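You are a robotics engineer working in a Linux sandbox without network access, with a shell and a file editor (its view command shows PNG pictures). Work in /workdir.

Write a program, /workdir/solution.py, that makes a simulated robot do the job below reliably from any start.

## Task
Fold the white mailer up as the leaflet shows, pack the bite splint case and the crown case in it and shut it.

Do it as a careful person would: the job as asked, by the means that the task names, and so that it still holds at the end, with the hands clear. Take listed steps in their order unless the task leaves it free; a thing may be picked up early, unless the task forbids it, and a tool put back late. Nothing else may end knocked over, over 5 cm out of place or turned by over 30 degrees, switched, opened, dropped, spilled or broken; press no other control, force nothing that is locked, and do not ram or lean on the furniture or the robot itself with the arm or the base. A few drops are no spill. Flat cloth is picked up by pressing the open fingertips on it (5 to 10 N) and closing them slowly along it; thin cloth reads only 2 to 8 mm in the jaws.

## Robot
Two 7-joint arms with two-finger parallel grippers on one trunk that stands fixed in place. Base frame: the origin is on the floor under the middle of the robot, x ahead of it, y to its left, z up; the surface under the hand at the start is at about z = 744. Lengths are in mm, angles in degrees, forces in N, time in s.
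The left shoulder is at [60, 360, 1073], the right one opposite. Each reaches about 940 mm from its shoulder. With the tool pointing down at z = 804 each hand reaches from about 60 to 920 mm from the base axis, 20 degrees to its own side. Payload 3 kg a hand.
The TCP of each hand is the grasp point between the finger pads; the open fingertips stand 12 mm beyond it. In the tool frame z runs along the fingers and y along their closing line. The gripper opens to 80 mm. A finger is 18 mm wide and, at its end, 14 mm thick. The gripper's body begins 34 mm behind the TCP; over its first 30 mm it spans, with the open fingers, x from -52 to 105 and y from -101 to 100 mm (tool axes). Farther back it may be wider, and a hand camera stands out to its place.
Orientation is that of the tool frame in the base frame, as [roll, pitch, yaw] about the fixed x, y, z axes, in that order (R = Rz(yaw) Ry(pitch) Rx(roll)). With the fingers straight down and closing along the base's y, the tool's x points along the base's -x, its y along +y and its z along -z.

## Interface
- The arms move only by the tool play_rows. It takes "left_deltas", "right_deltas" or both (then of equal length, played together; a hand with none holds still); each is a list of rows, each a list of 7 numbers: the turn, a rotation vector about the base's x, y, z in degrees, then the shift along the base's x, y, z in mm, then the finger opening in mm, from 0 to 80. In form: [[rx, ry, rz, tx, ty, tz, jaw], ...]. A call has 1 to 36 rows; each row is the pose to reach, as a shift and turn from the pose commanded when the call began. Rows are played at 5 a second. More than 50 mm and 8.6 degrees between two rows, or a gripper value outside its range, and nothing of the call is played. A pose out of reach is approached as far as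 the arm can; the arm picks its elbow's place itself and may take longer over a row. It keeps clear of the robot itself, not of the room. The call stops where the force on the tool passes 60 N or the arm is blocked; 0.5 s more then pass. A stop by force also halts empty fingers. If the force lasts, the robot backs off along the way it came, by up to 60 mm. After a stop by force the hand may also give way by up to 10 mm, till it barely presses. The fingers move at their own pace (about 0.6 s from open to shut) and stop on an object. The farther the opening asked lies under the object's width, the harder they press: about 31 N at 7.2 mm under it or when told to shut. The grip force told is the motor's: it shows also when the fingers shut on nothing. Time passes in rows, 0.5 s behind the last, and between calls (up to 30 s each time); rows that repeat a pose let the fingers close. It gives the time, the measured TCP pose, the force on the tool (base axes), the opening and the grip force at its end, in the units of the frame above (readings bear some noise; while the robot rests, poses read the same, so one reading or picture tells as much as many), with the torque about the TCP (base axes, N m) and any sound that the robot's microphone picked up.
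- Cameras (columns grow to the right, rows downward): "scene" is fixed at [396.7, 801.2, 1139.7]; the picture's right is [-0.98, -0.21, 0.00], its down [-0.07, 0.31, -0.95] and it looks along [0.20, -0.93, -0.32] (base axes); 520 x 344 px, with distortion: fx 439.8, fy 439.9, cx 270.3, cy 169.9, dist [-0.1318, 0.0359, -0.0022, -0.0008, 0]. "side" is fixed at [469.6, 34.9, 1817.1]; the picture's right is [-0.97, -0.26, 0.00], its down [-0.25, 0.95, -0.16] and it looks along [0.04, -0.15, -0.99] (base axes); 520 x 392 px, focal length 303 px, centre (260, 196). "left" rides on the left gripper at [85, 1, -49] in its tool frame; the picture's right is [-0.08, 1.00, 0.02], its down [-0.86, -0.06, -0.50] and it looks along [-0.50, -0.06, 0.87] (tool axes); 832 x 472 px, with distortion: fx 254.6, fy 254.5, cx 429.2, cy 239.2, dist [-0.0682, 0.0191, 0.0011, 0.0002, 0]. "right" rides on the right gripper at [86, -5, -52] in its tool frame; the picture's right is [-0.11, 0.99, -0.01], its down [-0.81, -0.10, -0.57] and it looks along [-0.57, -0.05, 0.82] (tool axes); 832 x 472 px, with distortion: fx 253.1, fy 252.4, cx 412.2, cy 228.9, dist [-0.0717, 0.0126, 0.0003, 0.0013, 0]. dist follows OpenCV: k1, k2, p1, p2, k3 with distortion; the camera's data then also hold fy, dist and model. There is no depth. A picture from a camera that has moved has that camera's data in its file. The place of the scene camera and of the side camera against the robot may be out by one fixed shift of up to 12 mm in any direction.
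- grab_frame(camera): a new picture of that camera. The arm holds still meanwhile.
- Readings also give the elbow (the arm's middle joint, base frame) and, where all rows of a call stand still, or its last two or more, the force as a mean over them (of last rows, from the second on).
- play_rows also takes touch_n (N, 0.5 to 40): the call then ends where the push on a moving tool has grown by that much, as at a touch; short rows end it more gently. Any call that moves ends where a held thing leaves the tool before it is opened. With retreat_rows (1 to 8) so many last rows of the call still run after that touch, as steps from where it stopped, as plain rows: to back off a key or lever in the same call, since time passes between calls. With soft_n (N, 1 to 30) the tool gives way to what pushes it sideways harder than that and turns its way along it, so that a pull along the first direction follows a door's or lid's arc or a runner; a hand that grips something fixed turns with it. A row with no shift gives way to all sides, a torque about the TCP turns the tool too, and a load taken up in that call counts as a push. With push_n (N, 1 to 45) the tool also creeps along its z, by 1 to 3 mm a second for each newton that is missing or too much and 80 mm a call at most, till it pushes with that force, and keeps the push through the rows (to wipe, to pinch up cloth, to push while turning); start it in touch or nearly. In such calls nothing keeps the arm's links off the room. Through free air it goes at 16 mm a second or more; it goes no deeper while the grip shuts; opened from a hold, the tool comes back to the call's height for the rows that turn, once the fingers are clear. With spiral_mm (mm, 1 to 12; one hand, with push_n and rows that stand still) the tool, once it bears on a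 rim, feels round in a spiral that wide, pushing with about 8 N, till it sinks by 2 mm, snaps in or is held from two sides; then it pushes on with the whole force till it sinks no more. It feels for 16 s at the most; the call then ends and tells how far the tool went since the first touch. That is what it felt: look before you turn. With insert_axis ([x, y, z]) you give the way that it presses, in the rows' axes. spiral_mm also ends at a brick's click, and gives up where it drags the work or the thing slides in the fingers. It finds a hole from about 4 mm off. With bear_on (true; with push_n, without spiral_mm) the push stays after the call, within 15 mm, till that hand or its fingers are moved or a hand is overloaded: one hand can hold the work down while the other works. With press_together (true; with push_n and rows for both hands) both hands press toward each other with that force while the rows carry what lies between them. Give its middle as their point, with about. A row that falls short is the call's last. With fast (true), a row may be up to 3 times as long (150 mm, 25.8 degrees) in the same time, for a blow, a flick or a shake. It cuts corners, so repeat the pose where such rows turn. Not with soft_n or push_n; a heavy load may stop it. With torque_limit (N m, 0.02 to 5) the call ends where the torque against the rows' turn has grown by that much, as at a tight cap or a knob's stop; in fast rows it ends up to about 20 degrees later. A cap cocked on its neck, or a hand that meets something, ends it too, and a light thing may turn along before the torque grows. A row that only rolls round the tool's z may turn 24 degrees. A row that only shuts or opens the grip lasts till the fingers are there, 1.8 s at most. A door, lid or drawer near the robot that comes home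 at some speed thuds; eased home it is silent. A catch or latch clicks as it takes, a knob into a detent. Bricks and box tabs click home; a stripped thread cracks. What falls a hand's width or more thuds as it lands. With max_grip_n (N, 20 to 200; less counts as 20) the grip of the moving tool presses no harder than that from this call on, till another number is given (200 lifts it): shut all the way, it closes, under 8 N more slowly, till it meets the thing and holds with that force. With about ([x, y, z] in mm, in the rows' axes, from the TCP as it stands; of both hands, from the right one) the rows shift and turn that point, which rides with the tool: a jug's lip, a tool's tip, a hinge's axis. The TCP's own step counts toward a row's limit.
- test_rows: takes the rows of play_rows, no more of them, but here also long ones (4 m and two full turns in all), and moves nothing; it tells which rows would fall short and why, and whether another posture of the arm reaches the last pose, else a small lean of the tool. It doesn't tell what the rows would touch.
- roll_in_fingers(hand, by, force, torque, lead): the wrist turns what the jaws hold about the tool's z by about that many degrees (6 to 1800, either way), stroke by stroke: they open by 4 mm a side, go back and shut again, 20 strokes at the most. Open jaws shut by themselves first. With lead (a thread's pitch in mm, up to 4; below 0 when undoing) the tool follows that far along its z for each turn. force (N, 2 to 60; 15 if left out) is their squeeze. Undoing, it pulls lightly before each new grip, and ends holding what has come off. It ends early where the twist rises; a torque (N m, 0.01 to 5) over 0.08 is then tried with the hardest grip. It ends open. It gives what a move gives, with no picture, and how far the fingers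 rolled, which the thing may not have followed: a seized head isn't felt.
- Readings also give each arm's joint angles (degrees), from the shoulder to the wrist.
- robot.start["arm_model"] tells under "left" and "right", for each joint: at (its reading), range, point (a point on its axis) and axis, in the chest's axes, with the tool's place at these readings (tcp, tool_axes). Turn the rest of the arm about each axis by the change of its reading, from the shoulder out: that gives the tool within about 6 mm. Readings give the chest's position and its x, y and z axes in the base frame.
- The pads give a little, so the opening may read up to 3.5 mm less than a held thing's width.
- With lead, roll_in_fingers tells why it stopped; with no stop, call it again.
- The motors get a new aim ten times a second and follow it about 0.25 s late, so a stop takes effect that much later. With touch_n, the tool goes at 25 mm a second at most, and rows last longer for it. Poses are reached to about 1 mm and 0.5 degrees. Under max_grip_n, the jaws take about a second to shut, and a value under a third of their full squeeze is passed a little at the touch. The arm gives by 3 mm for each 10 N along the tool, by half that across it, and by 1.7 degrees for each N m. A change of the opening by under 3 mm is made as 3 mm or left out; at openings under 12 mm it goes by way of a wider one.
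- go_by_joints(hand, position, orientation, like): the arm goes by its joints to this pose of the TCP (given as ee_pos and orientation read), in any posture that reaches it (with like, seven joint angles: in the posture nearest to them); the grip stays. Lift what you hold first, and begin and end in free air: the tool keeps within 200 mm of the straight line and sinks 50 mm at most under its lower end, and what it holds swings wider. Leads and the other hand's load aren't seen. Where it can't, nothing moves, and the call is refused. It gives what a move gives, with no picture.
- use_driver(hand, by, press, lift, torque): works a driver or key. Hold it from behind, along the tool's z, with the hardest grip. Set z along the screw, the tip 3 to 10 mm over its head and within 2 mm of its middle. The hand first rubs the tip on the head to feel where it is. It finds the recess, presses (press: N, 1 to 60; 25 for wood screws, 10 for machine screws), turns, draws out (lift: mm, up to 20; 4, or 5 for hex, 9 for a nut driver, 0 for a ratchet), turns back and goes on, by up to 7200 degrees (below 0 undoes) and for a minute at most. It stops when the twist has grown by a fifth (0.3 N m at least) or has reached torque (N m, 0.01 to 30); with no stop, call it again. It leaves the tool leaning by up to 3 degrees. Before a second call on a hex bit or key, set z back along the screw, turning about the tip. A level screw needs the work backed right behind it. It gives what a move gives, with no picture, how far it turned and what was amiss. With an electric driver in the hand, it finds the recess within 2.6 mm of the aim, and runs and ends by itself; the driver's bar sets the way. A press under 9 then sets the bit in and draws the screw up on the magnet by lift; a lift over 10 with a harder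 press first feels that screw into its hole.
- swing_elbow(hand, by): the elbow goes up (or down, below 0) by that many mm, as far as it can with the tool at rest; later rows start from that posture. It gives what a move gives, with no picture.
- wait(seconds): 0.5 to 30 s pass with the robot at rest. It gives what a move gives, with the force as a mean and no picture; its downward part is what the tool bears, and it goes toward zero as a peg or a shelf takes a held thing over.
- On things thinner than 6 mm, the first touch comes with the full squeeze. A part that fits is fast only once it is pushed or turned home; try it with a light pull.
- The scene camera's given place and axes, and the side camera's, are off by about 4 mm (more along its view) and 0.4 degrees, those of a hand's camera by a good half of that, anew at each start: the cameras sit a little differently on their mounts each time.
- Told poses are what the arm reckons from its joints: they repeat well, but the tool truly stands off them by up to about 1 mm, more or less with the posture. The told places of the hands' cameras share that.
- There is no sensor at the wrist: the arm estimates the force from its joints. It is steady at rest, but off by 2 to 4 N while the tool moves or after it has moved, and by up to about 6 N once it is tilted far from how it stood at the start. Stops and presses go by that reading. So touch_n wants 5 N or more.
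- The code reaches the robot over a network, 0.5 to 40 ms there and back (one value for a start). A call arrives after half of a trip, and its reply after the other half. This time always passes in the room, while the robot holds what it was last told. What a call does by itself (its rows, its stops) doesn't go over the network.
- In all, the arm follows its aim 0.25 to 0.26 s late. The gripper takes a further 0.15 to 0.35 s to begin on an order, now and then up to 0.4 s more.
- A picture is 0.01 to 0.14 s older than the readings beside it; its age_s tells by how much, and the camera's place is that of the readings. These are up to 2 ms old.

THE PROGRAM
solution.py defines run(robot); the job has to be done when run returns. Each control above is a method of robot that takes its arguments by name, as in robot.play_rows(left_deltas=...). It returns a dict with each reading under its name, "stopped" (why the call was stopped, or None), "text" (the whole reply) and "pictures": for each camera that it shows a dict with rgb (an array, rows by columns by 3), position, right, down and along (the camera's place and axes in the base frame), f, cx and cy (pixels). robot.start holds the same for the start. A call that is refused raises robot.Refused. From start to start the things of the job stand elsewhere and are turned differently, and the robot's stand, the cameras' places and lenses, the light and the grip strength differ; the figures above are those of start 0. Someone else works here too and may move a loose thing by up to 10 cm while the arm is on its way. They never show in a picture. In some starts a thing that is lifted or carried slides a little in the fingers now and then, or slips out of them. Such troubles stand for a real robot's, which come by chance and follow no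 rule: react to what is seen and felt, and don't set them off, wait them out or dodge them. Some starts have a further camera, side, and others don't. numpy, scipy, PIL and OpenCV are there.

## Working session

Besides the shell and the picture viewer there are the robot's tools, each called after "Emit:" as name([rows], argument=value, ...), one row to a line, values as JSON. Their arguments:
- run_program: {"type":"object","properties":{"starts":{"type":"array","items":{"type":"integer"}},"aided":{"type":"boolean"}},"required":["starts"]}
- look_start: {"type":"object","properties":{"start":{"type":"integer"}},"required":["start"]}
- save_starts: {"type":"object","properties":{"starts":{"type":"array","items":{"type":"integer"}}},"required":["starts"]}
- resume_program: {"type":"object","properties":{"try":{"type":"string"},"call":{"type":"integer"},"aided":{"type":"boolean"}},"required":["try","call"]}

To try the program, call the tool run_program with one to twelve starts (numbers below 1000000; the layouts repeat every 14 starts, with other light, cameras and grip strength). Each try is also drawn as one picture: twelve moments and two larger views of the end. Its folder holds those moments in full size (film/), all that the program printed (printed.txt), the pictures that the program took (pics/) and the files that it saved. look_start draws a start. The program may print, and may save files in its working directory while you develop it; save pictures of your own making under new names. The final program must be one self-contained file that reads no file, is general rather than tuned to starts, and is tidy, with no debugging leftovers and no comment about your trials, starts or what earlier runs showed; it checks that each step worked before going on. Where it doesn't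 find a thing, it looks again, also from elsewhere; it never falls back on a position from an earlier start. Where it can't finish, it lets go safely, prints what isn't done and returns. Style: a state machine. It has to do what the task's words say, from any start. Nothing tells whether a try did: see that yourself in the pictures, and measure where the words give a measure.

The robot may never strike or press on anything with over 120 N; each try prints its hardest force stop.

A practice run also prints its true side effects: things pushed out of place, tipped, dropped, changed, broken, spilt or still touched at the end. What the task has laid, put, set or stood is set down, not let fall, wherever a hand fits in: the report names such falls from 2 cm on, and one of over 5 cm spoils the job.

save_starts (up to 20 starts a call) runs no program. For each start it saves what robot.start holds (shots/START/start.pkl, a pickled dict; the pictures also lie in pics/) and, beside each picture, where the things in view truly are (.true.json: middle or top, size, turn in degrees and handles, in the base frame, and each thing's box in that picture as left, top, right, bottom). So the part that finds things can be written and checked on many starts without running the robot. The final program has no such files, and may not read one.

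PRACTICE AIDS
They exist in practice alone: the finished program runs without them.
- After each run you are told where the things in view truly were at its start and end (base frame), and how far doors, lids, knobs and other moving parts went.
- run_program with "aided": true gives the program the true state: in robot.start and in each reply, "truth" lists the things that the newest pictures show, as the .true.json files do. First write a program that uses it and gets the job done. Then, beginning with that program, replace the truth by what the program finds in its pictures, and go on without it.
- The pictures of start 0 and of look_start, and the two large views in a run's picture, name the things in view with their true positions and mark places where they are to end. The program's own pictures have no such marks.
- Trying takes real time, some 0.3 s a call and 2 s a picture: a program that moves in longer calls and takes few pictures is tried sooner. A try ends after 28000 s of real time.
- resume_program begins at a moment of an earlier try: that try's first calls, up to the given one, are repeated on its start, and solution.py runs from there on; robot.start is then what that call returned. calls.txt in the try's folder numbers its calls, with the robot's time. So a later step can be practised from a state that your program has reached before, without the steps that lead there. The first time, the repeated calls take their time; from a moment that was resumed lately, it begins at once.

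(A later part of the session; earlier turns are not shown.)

```bash
cd /workdir && sed -n 1,420p p/f_job.py
```

```text
# ---------------------------------------------------------------- the job

SETTING_TIME = 8  # a crease held this long keeps about 60 % of its bend
SPRUNG = 53  # so a wall that was stood up springs back to this angle
LIFT = (0, 1, 2, 3, 4, 6, 8, 10, 12, 15, 18, 21, 25, 30, 35, 40, 45, 50)  # angles of a lift by the edge
LID = ("lid", "wing", "tuck flap")
EARS = [(hand, end) for end in ("front", "back") for hand in HANDS]
ROLLED = ("outer wall", "wall top", "inner wall")
UPRIGHT = dict.fromkeys(["front wall", "back wall"] + [f"{hand} {end} ear" for hand, end in EARS], 90)


def on_tuck_flap(lid, bend, along, outside=0.0):
    """y and z of a point on the tuck flap, with the lid raised by lid degrees and the flap bent by bend."""
    (c, s), (flap_c, flap_s) = cos_sin(lid), cos_sin(lid - bend)
    return 57.5 - 109.8 * c - along * flap_c + outside * flap_s, 64.3 + 109.8 * s + along * flap_s + outside * flap_c


class Job:
    """Each state does one step, checks it and returns the next state.

    A state that meets trouble is entered again once the hands are clear; it looks first, and
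    goes on from what it sees.
    """

    ATTEMPTS = 5

    def __init__(self, robot):
        self.arms = Arms(robot)
        self.corrections = {hand: np.zeros(7) for hand in HANDS}
        self.mailer = self.table = None
        self.cases, self.visits = {}, Counter()

    def run(self):
        state, troubles = self.survey, Counter()
        while state:
            self.visits[state] += 1
            try:
                state = state()
            except Trouble as trouble:
                step = state.__name__.replace("_", " ")
                print(f"{step}: {trouble}")
                self.withdraw()
                troubles[state] += 1
                if troubles[state] == self.ATTEMPTS:
                    print(f"Not done: the step '{step}' and all that follows it. The mailer is not packed and shut.")
                    return
        print("Done: the mailer is folded, holds both cases and is shut.")

    @property
    def lead(self):
        """The hand on whose side the mailer lies; it reaches farther over it."""
        return "left" if self.mailer.origin[1] > 15 else "right"

    # ------------------------------------------------------------ looking

    def view(self, hand):
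        picture = self.arms.call("grab_frame", camera=hand)["pictures"][hand]
        return View(picture, hand, self.arms.pose(hand), self.corrections)

    def overviews(self, spread=230):
        """Pictures of the whole table from high up."""
        views = []
        for x in (580, 400):
            frame = Mailer([x, 0, TABLE_ABOUT], WORK_YAW)
            self.arms.move_together({hand: [poser(frame, hand)(spread, 0, 360), STAY, STAY] for hand in HANDS})
            views += [self.view(hand) for hand in HANDS]
        return views

    def go_home(self, hands=HANDS):
        """Hands clear of the mailer, with their cameras on it."""
        self.arms.move_together({hand: [poser(self.mailer, hand)(140, -30, 270, spin=60), STAY, STAY] for hand in hands})
        for hand in hands:
            self.arms.take_over(hand)

    def look(self, hands=HANDS, doubtful=()):
        """Find the mailer anew; the panels whose names end in a doubtful word don't count."""
        self.go_home(hands)
        views = [self.view(hand) for hand in hands]
        panels = [name for name in PANELS if not name.endswith(doubtful)]
        for span, swing, band in ((16, 4, 4), (130, 40, 8)):
            shifts = np.arange(-span, span + 1, band)
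            guess = search(self.mailer, views, panels, grid(shifts, shifts, 0), range(-swing, swing + 1, band // 2), band)
            mailer, agreeing = refine(guess, views, panels)
            if agreeing > 150 * len(hands):
                self.mailer = mailer
                return views
        raise Trouble("the mailer is not where it was")

    def measure(self, views, panel, low, high):
        self.mailer = self.mailer.bent(panel, crease_angle(self.mailer, views, panel, range(low, high + 1, 2)))
        return self.mailer.angles[panel]

    def search_cases(self, names, views):
        """Find the cases in these pictures, or else in new ones from other places."""
        for spread in (230, 400, 150, None):
            found = {name: find_case(name, views, self.table) for name in names}
            self.cases.update({name: case for name, case in found.items() if case})
            names = [name for name in names if not found[name]]
            if not names:
                return
            views = self.overviews(spread) if spread else []
        raise Trouble(f"the {names[0]} is not to be seen")

    def withdraw(self):
        """Set down what is carried, let go of the rest and lift both hands clear."""
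        arms = self.arms
        for hand in HANDS:
            try:
                if arms.carrying == hand and arms.width(hand) > 15:
                    arms.carrying = None
                    arms.shift(hand, (self.table.height - arms.tip(hand)[2]) * Z, step=4, touch_n=6)
                arms.carrying = None if arms.carrying == hand else arms.carrying
                if arms.tip(hand)[2] < TABLE_ABOUT + 240:
                    arms.take_over(hand)
                    arms.jaws(hand, arms.width(hand) + 10)
                    arms.shift(hand, -90 * arms.told[hand].axes[:, 2], step=8)
                    arms.shift(hand, (TABLE_ABOUT + 260 - arms.tip(hand)[2]) * Z, step=20)
            except Trouble as trouble:
                print(f"while lifting the {hand} hand clear: {trouble}")

    # ------------------------------------------------------------ handling the cases

    def grip_on(self, case, hand):
        """The pose that takes a case by its long sides; far away the wrist leans toward the shoulder."""
        outward = bearing(case.place - SHOULDERS[hand])
        askew = wrap(case.yaw - outward, 90 if case.length < 1.2 * case.width else 180)
        ahead, across = cos_sin(askew)
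        needed = max(0, stretch(hand, case.place) - REACH) / 2.9
        lean = np.clip(needed * across, -8, 8)
        tilt = min(21, (needed - lean * across) / max(ahead, 0.3))
        height = 8 + 0.5 * abs(lean)
        return poser(Mailer(case.place, outward + askew - 90), "right")(0, 0, height, 80, lean=-lean, tilt=-tilt)

    def pick(self, name, hand):
        """Take the case and lift it just clear of the other things. Gives the pose it was taken in."""
        arms = self.arms
        for _ in range(3):
            expected = self.cases[name]
            grip = self.grip_on(expected, hand)
            arms.move(hand, grip._replace(place=grip.place + 170 * Z), Waypoint(grip.place + 95 * Z), STAY, STAY)
            case = find_case(name, [self.view(hand)], self.table)
            if not case:
                raise Trouble(f"the {name} is no longer where it was")
            self.cases[name] = case
            if np.linalg.norm(case.place - expected.place) < 15:
                break
        grip = self.grip_on(case, hand)
        arms.move(hand, grip._replace(place=grip.place + 25 * Z), step=12)
        if arms.move(hand, grip, step=4, touch_n=8) and arms.pose(hand)[0][2] > grip.place[2] + 5:
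            raise Trouble(f"the fingers came down on the {name}")
        arms.jaws(hand, 0, max_grip_n=200)
        if abs(arms.width(hand) - case.width) > 10:
            raise Trouble(f"the jaws missed the {name}")
        arms.carrying = hand
        arms.shift(hand, 28 * Z, step=10)
        return grip

    def release(self, hand, gap):
        if self.arms.width(hand) < 30:
            raise Trouble("the case has slipped out of the fingers")
        self.arms.carrying = None
        self.arms.jaws(hand, self.arms.width(hand) + gap)

    def park(self, name, place):
        arms, hand = self.arms, nearer_hand(self.cases[name].place)
        grip = self.pick(name, hand)
        target = grip.place + place - self.cases[name].place
        arms.move(hand, Waypoint(target + 28 * Z), step=20)
        arms.move(hand, Waypoint(target), step=3, touch_n=6)
        self.release(hand, 16)
        arms.shift(hand, 170 * Z)

    # ------------------------------------------------------------ moving the flat blank

    def drag(self, poses):
        """Move the blank along the poses between two fingertips, as far as the arms get in one stroke."""
        arms = self.arms
        notch, count = best_stroke(poses)
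        if count < 2:
            raise Trouble("the mailer is out of the hands' reach")
        twist = WORK_YAW - (poses[0].yaw + poses[count - 1].yaw) / 2
        spins = {hand: 90 * round((twist + 45 * SIDE[hand]) / 90) for hand in HANDS}

        def in_notch(hand, pose, gap, z):
            fingertip = np.abs(turn(Z, spins[hand]) @ [14, 9, 0])
            x, y, _ = SIDE[hand] * (notch + np.sign(notch) * (fingertip + gap))
            return poser(pose, "right")(x, y, z + self.table.height - pose.origin[2], 0, spin=spins[hand])

        def both(stations, **options):
            return arms.move_together({hand: [in_notch(hand, *s) for s in stations] for hand in HANDS}, **options)

        start, end = poses[0], poses[count - 1]
        both([(start, 18, 160)] * 3)
        seen, agreeing = refine(start, [self.view(hand) for hand in HANDS], PANELS)
        if agreeing < 200 or np.linalg.norm(seen.origin - start.origin) > 10:
            raise Trouble("the mailer is no longer where it was")
        both([(start, 18, 26)], step=20)
        if both([(start, 18, 9)], step=4, touch_n=8) or not both([(start, 18, -10)], step=1.5, touch_n=6):
            raise Trouble("the fingertips did not find the table")
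        self.table.height = arms.tip(max(HANDS, key=lambda hand: arms.force(hand)[2]))[2]
        both([(start, 18, 0), (start, -1, 0)], step=5)
        both([(pose, -1, 0) for pose in poses[:count]])
        both([(end, 6, 0), (end, 8, 30)], step=5)
        both([(end, 8, 200)])

    # ------------------------------------------------------------ states

    def survey(self):
        """Find the blank, the table and the cases."""
        views = self.overviews(230 if self.table else 230 + 80 * (self.visits[self.survey] - 1))
        self.mailer = find_blank(views)
        table, self.table = self.table, self.table or Table(views, self.mailer)
        self.mailer.origin[2] = self.table.height
        self.search_cases(CASES, views)
        if not table:
            self.table.note_obstacles(self.cases.values())
        return self.arrange

    def arrange(self):
        """Make one move toward a layout in which the blank faces the robot with room all round."""
        plan = plan_layout(self.mailer, self.cases, self.table)
        if plan.parking:
            self.park(*next(iter(plan.parking.items())))
        elif not arrived(plan.poses):
            self.drag(plan.poses)
        else:
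            return self.calibrate
        return self.survey

    def calibrate(self):
        """Feel the table's height, and find how the cameras sit by seeing the blank from three sides."""
        arms, heights, views = self.arms, [], []
        self.go_home()
        for hand in HANDS:
            at = poser(self.mailer, hand)
            arms.move(hand, at(130, 0, 60, 0, spin=60))
            arms.move(hand, at(130, 0, 14), step=12)
            if not arms.move(hand, at(130, 0, -10), step=1.5, touch_n=6):
                raise Trouble("the fingertips did not find the table")
            heights.append(arms.tip(hand)[2] - CARD)
            arms.ease_off(hand, 12)
            self.go_home([hand])
        self.table.height = self.mailer.origin[2] = np.mean(heights)
        for x, y, z, spin in ((140, -30, 270, 60), (130, 110, 220, 150), (150, -40, 200, -25)):
            arms.move_together({hand: [poser(self.mailer, hand)(x, y, z, spin=spin), STAY, STAY] for hand in HANDS})
            views += [self.view(hand) for hand in HANDS]
        self.mailer, agreeing = refine(self.mailer, views, PANELS, lenses=True)
        if agreeing < 2500:
            raise Trouble("the mailer is no longer where it was")
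        return self.crease_ears

    def crease_ears(self):
        """Give all four ears a lasting bend, so that they turn in with their walls."""
        for _ in range(3):
            views = self.look(doubtful=("ear",))
            slack = [(hand, end) for hand, end in EARS if self.measure(views, f"{hand} {end} ear", 0, 110) < 75]
            if not slack:
                return self.raise_front_wall
            for k, (hand, end) in enumerate(slack):
                if k:
                    self.look(doubtful=("ear",))
                self.crease_ear(hand, end)
        raise Trouble("an ear does not stay up")

    def crease_ear(self, hand, end):
        arms, helper, y = self.arms, OTHER[hand], 84 if end == "back" else -84
        at, helper_at = poser(self.mailer, hand), poser(self.mailer, helper)

        def underside(angle, along):
            c, s = cos_sin(angle)
            return 85 + along * c + 1.5 * s, y, 1.5 + along * s - 1.5 * c

        def on_wall(z, x=45):
            return helper_at(x, 1.05 * y, z, 24, spin=90, lean=18, point=(9, 0, 12))

        def at_edge(angle, along, lean=0, up=0.0):
            return at(*np.add(underside(angle, along), up * Z), 0, lean=lean, point=(0, 14, 12))

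        def behind(angle, along, up_finger=0, lean=20):
            return at(*underside(angle, along), 0, spin=90, lean=lean, point=(-9, 0, 12 - up_finger))

        arms.move_together({hand: [at_edge(0, 90, up=80)], helper: [on_wall(80, x=140)]})
        arms.move_together({hand: [at_edge(0, 62, up=70), at_edge(0, 62, up=15)],
                            helper: [on_wall(70), on_wall(15)]}, step=15)
        arms.move(helper, on_wall(CARD), step=4)
        arms.push(helper, 30, bear_on=True)
        if self.mailer.angles[f"{hand} {end} ear"] < 15:  # lift it by the friction of a finger pressed to its edge
            arms.move(hand, at_edge(0, 60, up=-0.7), at_edge(0, 54, up=-0.7), step=4)
            arms.move(hand, at_edge(0, 46, up=-0.7), step=2)
            arms.move(hand, *[at_edge(angle, 46, lean=0.3 * angle) for angle in LIFT])
            arms.wait(5)
            arms.move(hand, at_edge(50, 58, lean=15), at_edge(35, 70, lean=10), step=5)
        arms.move(hand, behind(30, 70), behind(20, 60, 10))
        arms.move(hand, *[behind(angle, 51, 7.25 + angle / 8) for angle in (22, 30, 40, 50, 60, 70)],
                  *[behind(angle, 35) for angle in (*range(75, 150, 10), 152, 158)], step=4)
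        arms.wait(SETTING_TIME)
        arms.move(hand, behind(130, 40), behind(110, 45), behind(90, 55), behind(80, 90), behind(45, 120, lean=0))
        arms.move(helper, on_wall(70), on_wall(90, x=140))
        self.mailer = self.mailer.bent(f"{hand} {end} ear", 94)

    def crank(self, hand, end, first_tilt, last_tilt):
        """Pinch an upright ear and use it as a crank to stand its wall up; ends holding it."""
        arms, at, way = self.arms, poser(self.mailer, hand), 1 if end == "back" else -1
        start = self.mailer.angles[f"{end} wall"]

        def on_ear(angle, jaw, up=0.0):
            c, s = cos_sin(angle)
            return at(85, way * (56.5 + 41 * (c - s)), 1.5 + 41 * (c + s) + up, jaw,
                      tilt=way * max(last_tilt, first_tilt - angle), point=(0, 0, 3))

        arms.move(hand, on_ear(start, 30, up=95), on_ear(start, 30, up=45))
        arms.move(hand, on_ear(start, 30), step=10)
        arms.jaws(hand, 0, max_grip_n=20)
        arms.wait(0.5)
        if not 1 < arms.width(hand) < 6:
            raise Trouble(f"the jaws missed the {end} wall's ear")
        arms.move(hand, *[on_ear(start + angle, 0, -angle / 10) for angle in (5, 10, 15, 20)])
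        arms.move(hand, *[on_ear(angle, 0, -2) for angle in np.arange(90.5, start + 21, -2.5)[::-1]], push_n=20)
        arms.wait(SETTING_TIME)
        self.mailer = self.mailer.bent(f"{end} wall", SPRUNG)

    def let_ear_go(self, hand):
        self.arms.jaws(hand, 16)
        self.arms.shift(hand, 90 * Z, step=15)

    def look_at_walls(self):
        """Find the mailer, and whether its front and back walls still lie flat or were up before."""
        views = self.look(doubtful=("ear", "front wall", "back wall", *LID))
        for wall in ("front wall", "back wall"):
            if self.measure(views, wall, 0, 66) < 15:
                self.mailer = self.mailer.bent(wall, 0)
        self.mailer, _ = refine(self.mailer, views, [name for name in PANELS if self.mailer.lies_flat(name)])

    def raise_front_wall(self):
        hand = self.lead
        self.look_at_walls()
        if self.mailer.angles["front wall"] < SPRUNG - 12:
            self.crank(hand, "front", 28, -30)
            self.arms.shift(hand, self.mailer.axes @ [0, -PULL, 1], step=8)
            self.mailer.origin = self.mailer.to_base(-PULL * Y)
            self.let_ear_go(hand)
            self.look_at_walls()
            if self.mailer.angles["front wall"] < SPRUNG - 12:
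                raise Trouble("the front wall has fallen back")
        return self.raise_back_wall

    def raise_back_wall(self):
        """Stand the back wall up; then one fingertip on two ears holds both walls upright."""
        arms, hand, helper = self.arms, self.lead, OTHER[self.lead]
        at, sprung = poser(self.mailer, helper), self.mailer.angles["front wall"]

        def on_front_ear(angle, up):
            c, s = cos_sin(angle)
            return at(83, -51 - 45.5 * c + 51 * s, 1.5 + 45.5 * s + 51 * c + up, 0, spin=45, lean=12)

        arms.move(helper, at(230, -40, 200, 0, spin=45))
        self.crank(hand, "back", 42, -10)
        arms.move(helper, at(150, -60, 150, 0, spin=45, lean=12), on_front_ear(sprung, 50))
        arms.move(helper, on_front_ear(sprung, 8), step=12)
        arms.move(helper, on_front_ear(sprung, -10), step=1.5, touch_n=6)
        up = arms.pose(helper)[0][2] - on_front_ear(sprung, 0).place[2]
        arms.move(helper, *[on_front_ear(angle, up) for angle in np.linspace(sprung, 91, 20)], push_n=15)
        arms.push(helper, 20, bear_on=True)
        self.let_ear_go(hand)
        self.mailer.angles.update(UPRIGHT)
        return self.roll_first_side

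    def roll_first_side(self):
        hand, helper = self.lead, OTHER[self.lead]
        self.roll_side(hand)
        self.arms.ease_off(helper)
        self.arms.shift(helper, self.mailer.axes @ [0, -10, 50])
        return self.roll_second_side

    def roll_second_side(self):
        arms, hand, helper = self.arms, OTHER[self.lead], self.lead
        self.look(doubtful=LID)
        at = poser(self.mailer, helper)
        arms.move(helper, at(100, -20, 110, 0, spin=45, lean=12))
        arms.move(helper, at(85, -15, 85, spin=45, lean=12), step=12)
        arms.move(helper, at(85, -15, 68, spin=45, lean=12), step=3)
        arms.push(helper, 25, bear_on=True)
        self.roll_side(hand)
        arms.ease_off(helper)
        arms.shift(helper, self.mailer.axes @ [0, -10, 50])
        return self.pack

    def roll_side(self, hand):
        """While the other hand holds the mailer down, roll a side flap over the ears until its tabs click."""
        for _ in range(3):
            self.look([hand], doubtful=LID)
            self.lift_side_flap(hand)
            self.roll_over(hand)
            if self.press_tabs_home(hand):
                self.mailer.angles.update({f"{hand} {panel}": 90 for panel in ROLLED})
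                return
        raise Trouble(f"the tabs of the {hand} wall do not click home")

    def lift_side_flap(self, hand):
        """Bend the flap's end up by the friction of a finger pressed to its edge, so that a finger fits under it."""
        arms, at = self.arms, poser(self.mailer, hand)

        def at_edge(angle, along, up=0.0):
            c, s = cos_sin(angle)
            top_c, top_s = cos_sin(np.interp(angle, [0, 15, 50], [0, 7, 12]))
            return at(151.3 + 6.9 * top_c + along * c + 1.5 * s, -4, 1.5 + 6.9 * top_s + along * s - 1.5 * c + up, 0,
                      lean=0.2 * angle, point=(0, 14, 12))

        arms.move(hand, at_edge(0, 80, up=130), at_edge(0, 72, up=70))
        arms.move(hand, at_edge(0, 72, up=15), step=12)
        arms.move(hand, at_edge(0, 69, up=-0.8), at_edge(0, 63, up=-0.8), step=4)
        arms.move(hand, at_edge(0, 55.5, up=-0.8), step=2)
        arms.move(hand, *[at_edge(angle, 55.5) for angle in LIFT])
        arms.wait(5)
        arms.move(hand, at_edge(50, 68), at_edge(30, 72), step=5)

    def roll_over(self, hand):
        """The inner finger raises the flap and tucks its end down inside; the outer one keeps the wall up."""
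        arms, at = self.arms, poser(self.mailer, hand)
```

```bash
cd /workdir && sed -n 420,620p p/f_job.py; cat p/z_dev.py; cat mk lg tr ed.py
```

```text
        def finger_back(x, z, lean, jaw=0):
            return at(x, -4, z, jaw, lean=lean, point=(0, 14 + jaw / 2, 12))

        def raising(angle, jaw=0):
            c, s = cos_sin(angle)
            return finger_back(88.3 + 92 * c, 1.5 + 92 * s, np.interp(angle, [32, 60], [30, 25]), jaw)

        def astride(x, z, lean, outer_x):
            jaw = (outer_x - x) / cos_sin(lean)[0]
            return at(x, -4, z, jaw, lean=lean, point=(0, jaw / 2, 12))

        def tucking(angle, along, lean, outer_x=90.5):
            c, s = cos_sin(angle)
            return astride(82 + along * c + 1.5 * s, 67 + along * s - 1.5 * c, lean, outer_x)

        arms.move(hand, finger_back(225, 14, 20), step=5)
        arms.move(hand, finger_back(211, 15, 20), finger_back(203, 28, 25), finger_back(191, 38, 30),
                  finger_back(180, 42, 30), raising(32), raising(45), raising(60, 30),
                  *[raising(angle, 60) for angle in range(70, 111, 10)], step=4, swing=3)
        for stage in ([astride(52, 80, 25, 110), astride(36, 82, 25, 100), tucking(172, 50, 25, 92)],
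                      [tucking(185, 49, 24), tucking(200, 47, 22), tucking(215, 45, 18)],
                      [tucking(230, 43, 12), tucking(240, 42, 8), tucking(250, 41, 4)],
                      [tucking(258, 40.5, 0), tucking(265, 40, 0)]):
            arms.move(hand, *stage, step=3, swing=2, max_grip_n=200)
            if np.linalg.norm(arms.force(hand)) > 35:
                raise Trouble(f"the {hand} inner wall is caught on something")

    def press_tabs_home(self, hand):
        """Squeeze the double wall and press on its top in turns. Tells whether the tabs clicked."""
        arms, at = self.arms, poser(self.mailer, hand)
        before = self.clicks_before
        for depth in (24, 18, 18, 18):
            arms.move(hand, at(86.5, -4, depth, 0), STAY, step=9)
            arms.move(hand, at(88, -4, 21, 13), STAY, step=9)
            arms.push(hand, 28, rows=10)
            if arms.clicks > before:
                break
        arms.ease_off(hand, 12)
        arms.move(hand, at(85, -4, 30, 22), at(85, -4, 90, 22), step=8)
        self.clicks_before = arms.clicks
        return arms.clicks > before

    clicks_before = 0

    def packed(self, name):
        return np.all(np.abs(self.mailer.from_base(self.cases[name].place)[:2]) < [70, 45])

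    def pack(self):
        """Put the first case that is still outside into the box."""
        self.search_cases(CASES, self.look(doubtful=LID))
        waiting = [name for name in CASES if not self.packed(name)]
        if not waiting:
            return self.crease_wings
        arms, name = self.arms, waiting[0]
        x, y, _ = self.mailer.from_base(self.cases[name].place)
        hand = "right" if x > 0 else "left"
        at = poser(self.mailer, hand)
        inside = [self.mailer.from_base(self.cases[other].place)[0] for other in CASES if other not in waiting]
        side = -SIDE[hand] * np.sign(inside[0]) if inside else 1

        arms.move(OTHER[hand], poser(self.mailer, OTHER[hand])(270, -20, 220, spin=45))
        arms.move(hand, at(270, 0, 250, spin=45))
        self.pick(name, hand)
        half = arms.width(hand) / 2
        slot = side * (50 - half)
        place = self.mailer.to_base([SIDE[hand] * max(abs(x), 265), y, 0])
        arms.move(hand, Waypoint(np.append(place[:2], arms.told[hand].place[2])),
                  at(265, 0, 36), at(200, 0, 36), at(150, 0, 88), at(slot, 0, 88), step=20)
        arms.move(hand, at(slot, 0, 21), step=4, touch_n=7)
        if self.mailer.from_base(arms.tip(hand))[2] > 30:
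            raise Trouble(f"the {name} does not go down into the box")
        self.release(hand, 4)
        arms.move(hand, at(slot, 0, 50), step=8)
        if not inside:  # push it aside for the second case, but leave room for the lid's wing
            arms.move(hand, at(slot - half - 22, 0, 50, 0))
            arms.move(hand, at(slot - half - 22, 0, 20.5), at(64 - 2 * half - 14, 0, 20.5), step=4)
        arms.shift(hand, 70 * Z, step=15)
        arms.move(hand, at(150, -20, 150))
        return self.pack

    def hold_side_wall(self, hand):
        arms, at = self.arms, poser(self.mailer, hand)
        arms.move(hand, at(130, -70, 110, 30, tilt=-15), at(85, -51, 85, tilt=-15))
        arms.move(hand, at(85, -36, 36, tilt=-15), step=10)
        arms.jaws(hand, 0, max_grip_n=200)
        if not 5 < arms.width(hand) < 14:
            raise Trouble(f"the jaws missed the {hand} wall")
        arms.push(hand, 15, bear_on=True)

    def let_side_wall_go(self, hand):
        arms = self.arms
        arms.ease_off(hand, 5)
        arms.jaws(hand, 24)
        arms.shift(hand, -55 * arms.told[hand].axes[:, 2], step=12)
        arms.move(hand, poser(self.mailer, hand)(180, -80, 130))

    def crease_wings(self):
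        for hand in HANDS:
            self.look(doubtful=LID)
            self.arms.move(hand, poser(self.mailer, hand)(260, -20, 200, spin=45))
            self.hold_side_wall(OTHER[hand])
            self.crease_wing(hand)
            self.let_side_wall_go(OTHER[hand])
        return self.crease_tuck_flap

    def crease_wing(self, hand):
        """From the side, push the wing forward with the back of a finger, then squeeze it toward the lid."""
        arms, at = self.arms, poser(self.mailer, hand)

        def behind(angle, along, jaw, face, away=0):
            c, s = cos_sin(angle)
            return at(77 + along * c + 1.5 * s + away, 59 - along * s + 1.5 * c, 122 + away / 3, jaw,
                      spin=90, lean=72, point=(9, jaw / 2 + face, 12))

        arms.move(hand, behind(-30, 45, 0, 14, away=90))
        arms.move(hand, behind(-30, 45, 0, 14), step=15)
        arms.move(hand, *[behind(angle, 40, 0, 14) for angle in (0, 15, 30, 45)],
                  behind(55, 42, 20, 14), behind(65, 44, 40, 14), behind(75, 45, 60, 14), behind(88, 46, 60, 14),
                  behind(95, 32, 60, 0), behind(110, 31, 48, 0), behind(125, 31, 32, 0),
                  behind(140, 30, 21, 0), behind(157, 30, 14.7, 0), step=3, max_grip_n=200)
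        arms.wait(SETTING_TIME)
        arms.move(hand, behind(125, 31, 45, 0), behind(95, 34, 60, 0), step=4)
        arms.move(hand, behind(95, 34, 60, 0, away=110), step=15)
        self.stand_aside(hand)
        self.mailer = self.mailer.bent(f"{hand} wing", 93)

    def stand_aside(self, hand):
        self.arms.move(hand, poser(self.mailer, hand)(270, -20, 220, spin=45))
        self.arms.raise_elbow(hand)

    def crease_tuck_flap(self):
        """Pinch the flap from the side and bend it forward."""
        arms, hand = self.arms, "left"
        self.look(doubtful=LID)
        at = poser(self.mailer, hand)

        def on_flap(bend, jaw, away=0):
            return at(54 + away, *on_tuck_flap(92, bend, 34), jaw, spin=90, lean=75, tilt=2 - bend)

        arms.move(hand, at(260, -20, 200, spin=45))
        self.hold_side_wall(OTHER[hand])
        arms.move(hand, on_flap(0, 60, away=100))
        arms.move(hand, on_flap(0, 60), step=15)
        arms.jaws(hand, 0, max_grip_n=20)
        arms.move(hand, *[on_flap(bend, 0) for bend in range(5, 86, 5)], swing=3)
        arms.wait(6)
        arms.move(hand, *[on_flap(bend, 0) for bend in range(80, 49, -5)])
        arms.jaws(hand, 16)
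        arms.move(hand, on_flap(50, 16, away=100), step=15)
        self.stand_aside(hand)
        self.let_side_wall_go(OTHER[hand])
        self.stand_aside(OTHER[hand])
        self.mailer = self.mailer.bent("tuck flap", 47)
        return self.shut

    def shut(self):
        """One finger on the tuck flap draws the lid down and steers the flap in behind the front wall."""
        arms, hand, helper = self.arms, "left", "right"
        self.look(doubtful=LID)
        at, helper_at = poser(self.mailer, hand), poser(self.mailer, helper)

        def on_rim(z, away=0):
            return helper_at(91 + away, -33, z, 80, spin=90, lean=16, point=(0, -47, 12))

        def on_flap(lid, bend, along, face=0, jaw=63, forward=0, down=0):
            y, z = on_tuck_flap(lid, bend, along, CARD / 2)
            return at(35, y - forward, z - down, jaw, spin=90, lean=15, tilt=-11, point=(9, jaw / 2 + face, 12))

        arms.move_together({helper: [on_rim(100, away=30)], hand: [at(150, 0, 260, 63, spin=90, lean=15, tilt=-11)]})
        arms.move(helper, on_rim(80), step=10)
        arms.move(helper, on_rim(67), step=3)
        arms.push(helper, 30, bear_on=True)
        arms.move(hand, on_flap(92, 48, 50, 14, down=-40))
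        arms.move(hand, on_flap(92, 48, 50, 14), on_flap(91, 65, 50, 14), on_flap(88, 85, 50, 14), step=3)
        arms.move(hand, on_flap(75, 88, 36), on_flap(65, 90, 36), on_flap(55, 92, 36), on_flap(45, 102, 36), step=3)
        arms.move(hand, on_flap(35, 110, 37), on_flap(28, 110, 37), on_flap(23, 110, 38), step=3)
        arms.move(hand, on_flap(23, 110, 38, jaw=80, forward=17, down=1),
                  on_flap(23, 110, 38, jaw=80, forward=19, down=14), step=3)
        arms.push(hand, 15, rows=8)
        arms.wait(10)
        for each in (hand, helper):
            arms.ease_off(each)
            arms.shift(each, 60 * Z)
            self.go_home([each])
        self.mailer.angles.update({"lid": 90, "tuck flap": 90})
        return self.inspect

    def inspect(self):
        """See that the lid stays shut by itself."""
        self.arms.wait(SETTING_TIME)
        views = self.look(doubtful=LID)
        if self.measure(views, "lid", 0, 92) < 80:
            raise Trouble("the lid has sprung open")
        return None


def run(robot):
    Job(robot).run()


# ======== development layer (not part of the final program)
import pickle as _pk, sys as _sys, json as _js, builtins as _bi, traceback as _tb
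_log=open('log.txt','w'); _tr=open('trace.txt','w'); D=dict(truth={},n=0,job=None,pic=0,fresh=set())
def print(*a,both=True):
    s=' '.join(map(str,a))+'\n'; _tr.write(s); _tr.flush()
    if both: _log.write(s); _log.flush()
SH={'front wall':'F','back wall':'B','lid':'lid','tuck flap':'tuck','left lid wing':'Lw','right lid wing':'Rw','left front ear':'LFe','right front ear':'RFe','left back ear':'LBe','right back ear':'RBe','left outer wall':'Lo','left wall top':'Lt','left inner wall':'Li','right outer wall':'Ro','right wall top':'Rt','right inner wall':'Ri'}
def _f(v,n=1): return ','.join(f'{x:.{n}f}' for x in v)
def _angles():
    T=D['truth']; return ' '.join(f"{v}={T['white mailer '+k]['now']:.0f}" for k,v in SH.items() if 'white mailer '+k in D['fresh'] and abs(T['white mailer '+k]['now'])>1.5 and (abs(T['white mailer '+k]['now']-90)>1.5 or v in('lid','tuck','Lw','Rw')))
def _err():
    M=D['job'].mailer; m=D['truth'].get('white mailer')
    if M is None or m is None or 'white mailer' not in D['fresh']: return ''
    return f"@{_f(M.from_base(np.array(m['centre']))-[0,0,1.5])} y{wrap(m['yaw']-M.yaw):.1f}"+(f" TILT{m['tilt']}" if m['tilt'] else '')
def _wrap(cls,name):
    def deco(f):
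        old=getattr(cls,name)
        def new(s,*a,**k): return f(old,s,*a,**k)
        new.__name__=name; setattr(cls,name,new)
    return deco
@_wrap(Arms,'call')
def _(old,s,control,**k):
    r=old(s,control,**k); D['n']+=1
    if r.get('truth'): D['truth'].update({t['name']:t for t in r['truth']}); D['fresh']={t['name'] for t in r['truth']}
    K=tuple(h+x for h in HANDS for x in ('_ee_pos','_orientation','_contact_force','_mean force','_still pressing','_torque','_width','_finger_force','_joint angles','_elbow',' joints allow'))+('time_s','chest','stops so far')
    if control!='grab_frame':
        fr=_sys._getframe()
        while fr and not isinstance(fr.f_locals.get('self'),Job): fr=fr.f_back
        where=f'{fr.f_code.co_name}:{fr.f_lineno}' if fr else '?'
        for l in r['text'].split('\n'):
            if l and not l.startswith(K): print('  NOTE',D['n'],where,l[:170],both='touch_n' not in k or 'reach' in l or 'held' in l)
        M=D['job'].mailer
        if M: print(' ',D['n'],where,*[f"|{h[0]} {_f(M.from_base(s.tip(h)))} F {_f(s.force(h)@M.axes,0)} w{s.width(h):.1f} e{_f(np.array(s.reading[h+'_elbow'])[1:]*[-SIDE[h],1],0)}" for h in HANDS if h+'_deltas' in k or control=='wait' or np.linalg.norm(s.force(h))>8],'|',_angles(),_err(),both=False)
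    return r
@_wrap(Job,'view')
def _(old,s,hand):
    r=s.arms.call('grab_frame',camera=hand); p=r['pictures'][hand]; M=s.mailer
    _pk.dump(dict(p={**p,'rgb':cv2.imencode('.png',np.asarray(p['rgb']))[1]},hand=hand,pose=s.arms.pose(hand),cor=dict(s.corrections),truth=dict(D['truth']),fresh=D['fresh'],state=D.get('state'),M=M and (M.origin,M.yaw,M.angles)),open(f"v{D['n']:03d}.pkl",'wb'))
    return View(p,hand,s.arms.pose(hand),s.corrections)
_refine=refine
def refine(*a,**k):
    r=_refine(*a,**k); D['agree']=r[1]; return r
@_wrap(Job,'look')
def _(old,s,*a,**k):
    M=s.mailer
    try: return old(s,*a,**k)
    finally: print('  look',D['n'],'moved',_f(M.from_base(s.mailer.origin)[:2]),f'{wrap(s.mailer.yaw-M.yaw):.1f}','L',D.get('agree'),_err(),_angles())
@_wrap(Job,'measure')
def _(old,s,v,panel,*a):
    r=old(s,v,panel,*a); t=D['truth'].get('white mailer '+panel.replace('wing','lid wing')); print('  measure',panel,r,t and t['now'],both=bool(not t or abs(r-t['now'])>5)); return r
_find_case=find_case
def find_case(name,*a):
    c=_find_case(name,*a); t=D['truth'].get(name)
    if c and t: print('  case',name[:5],'err',_f(c.place[:2]-t['centre'][:2]),f"y{wrap(c.yaw-t['yaw'],90):.0f}",_f(np.array([c.length,c.width])-t['size'][:2]),both=bool(np.linalg.norm(c.place[:2]-t['centre'][:2])>5))
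    else: print('  case',name[:5],c and _f(c.place),both=not c)
    return c
_plan=plan_layout
def plan_layout(*a):
    p=_plan(*a); print('  plan',f'{p.cost:.0f}',_f(p.poses[-1].origin,0),'from',_f(p.poses[0].origin,0),round(p.poses[0].yaw),_err(),{k[:5]:_f(v[:2],0) for k,v in p.parking.items()}); return p
class _Stop(Exception): pass
def _state(old,s):
    D['state']=old.__name__; M=s.mailer
    print('==',old.__name__,'call',D['n'],f"t{s.arms.reading['time_s']:.0f}")
    _pk.dump(dict(state=old.__name__,n=D['n'],M=M and (M.origin.tolist(),float(M.yaw),M.angles),cor={h:v.tolist() for h,v in s.corrections.items()},table=s.table and (float(s.table.height),s.table.outline.tolist()),told={h:(t.place.tolist(),t.axes.tolist(),float(t.jaw)) for h,t in s.arms.told.items()},cases={k:(c.place.tolist(),*map(float,c[1:])) for k,c in s.cases.items()},extra={k:v for k,v in vars(s).items() if isinstance(v,(str,int,float))}),open(f"s{D['n']:03d}.pkl",'wb'))
    if old.__name__==STOP: raise _Stop
    return old(s)
for _n in 'survey arrange calibrate crease_ears raise_front_wall raise_back_wall roll_first_side roll_second_side pack crease_wings crease_tuck_flap shut inspect'.split():
    if hasattr(Job,_n): _wrap(Job,_n)(_state)
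def run(robot):
    j=D['job']=Job(robot)
    if robot.start.get('truth'): D['truth']={t['name']:t for t in robot.start['truth']}
    if RESUME:
        R=RESUME; D['n']=R['n']; j.mailer=R['M'] and Mailer(*R['M']); j.corrections.update({h:np.array(v) for h,v in R['cor'].items()})
        if R['table']: j.table=Table.__new__(Table); j.table.height=R['table'][0]; j.table.outline=np.array(R['table'][1])
        j.arms.told={h:Waypoint(np.array(t[0]),np.array(t[1]),t[2]) for h,t in R['told'].items()}
        j.cases={k:Case(np.array(c[0]),*c[1:]) for k,c in R['cases'].items()}; vars(j).update(R['extra'])
        def first(): del j.survey; return getattr(j,R['state'])
        j.survey=first
    try: j.run()
    except _Stop: pass
    except Exception: print(_tb.format_exc())
    M=j.mailer; T=D['truth']
    if M: print('END',f"t{j.arms.reading['time_s']:.0f}",_angles(),*[f"{n[:5]} {_f(M.from_base(np.array(T[n]['centre'])),0)} y{wrap(T[n]['yaw']-M.yaw,90):.0f}" for n in CASES if n in T])
#!/usr/bin/env python3
"""mk [final] [stop=STATE] [resume=RUN:CALL]"""
import sys,glob,pickle,py_compile,os
os.chdir('/workdir'); a=dict(x.split('=') for x in sys.argv[1:] if '=' in x)
s=''.join(open(f).read() for f in sorted(glob.glob('p/[a-y]_*.py')))
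if 'final' not in sys.argv:
    R=None
    if 'resume' in a:
        r,n=a['resume'].split(':'); R=pickle.load(open(glob.glob(f'runs/{r}*/s{int(n):03d}.pkl')[0],'rb'))
        if 'state' in a: R['state']=a['state']
    s+=open('p/z_dev.py').read()+f"\nSTOP={a.get('stop')!r}\nRESUME={R!r}\n"+(open(a['add']).read() if 'add' in a else '')
open('solution.py','w').write(s); py_compile.compile('solution.py',doraise=True)
#!/bin/bash
# lg N : logs of the last N runs, short
for d in $(ls -d /workdir/runs/* | sort | tail -${1:-1}); do echo "#### $(basename $d)"; python3 - $d <<'P'
import sys,re
out=''
for l in open(sys.argv[1]+'/log.txt').read().split('\n'):
    l=re.sub(r' [LR][FB]e=9[2-6]','',l).replace('; the commanded pose is now the measured one','').replace('approached as far as the arm can: ','')
    m=re.match(r'  look \d+ moved (\S+),(\S+) (\S+) L (\d+) (?:@(\S+),(\S+),\S+ y(\S+))?(.*)',l)
    if m and max(abs(float(m[1])),abs(float(m[2])))<6 and (not m[5] or max(abs(float(m[5])),abs(float(m[6])))<1.7 and abs(float(m[7]))<1.1) and not m[8].strip(): out+=f' .{m[4]}'; continue
    if l.startswith('== arrange'): continue
    if l.startswith('=='): out+=' ['+l[3:].replace('call ','')+']'
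    else: out+='\n'+l[:210]
print(out)
P
done
#!/bin/bash
# tr FROM TO [run]
d=$(ls -d /workdir/runs/${3}* | sort | tail -1)
awk -v a=$1 -v b=$2 '$1 ~ /^[0-9]+$/ {n=$1} n>=a && n<=b' $d/trace.txt | sed -E 's/ [LR][FB]e=9[2-6]//g' | cut -c1-190
import glob
def rep(old,new,n=1):
    hits=[(f,open(f).read()) for f in glob.glob('/workdir/p/*.py')]; hits=[(f,s) for f,s in hits if old in s]
    c=sum(s.count(old) for f,s in hits)
    assert c==n or (n==0 and c),(c,old[:80])
    for f,s in hits: open(f,'w').write(s.replace(old,new))
def between(a,b,new):
    hits=[(f,s) for f in glob.glob('/workdir/p/[a-y]*.py') for s in [open(f).read()] if a in s]; assert len(hits)==1 and hits[0][1].count(a)==1,a
    f,s=hits[0]; i=s.index(a); j=s.index(b,i+1); open(f,'w').write(s[:i]+new+s[j:])
```

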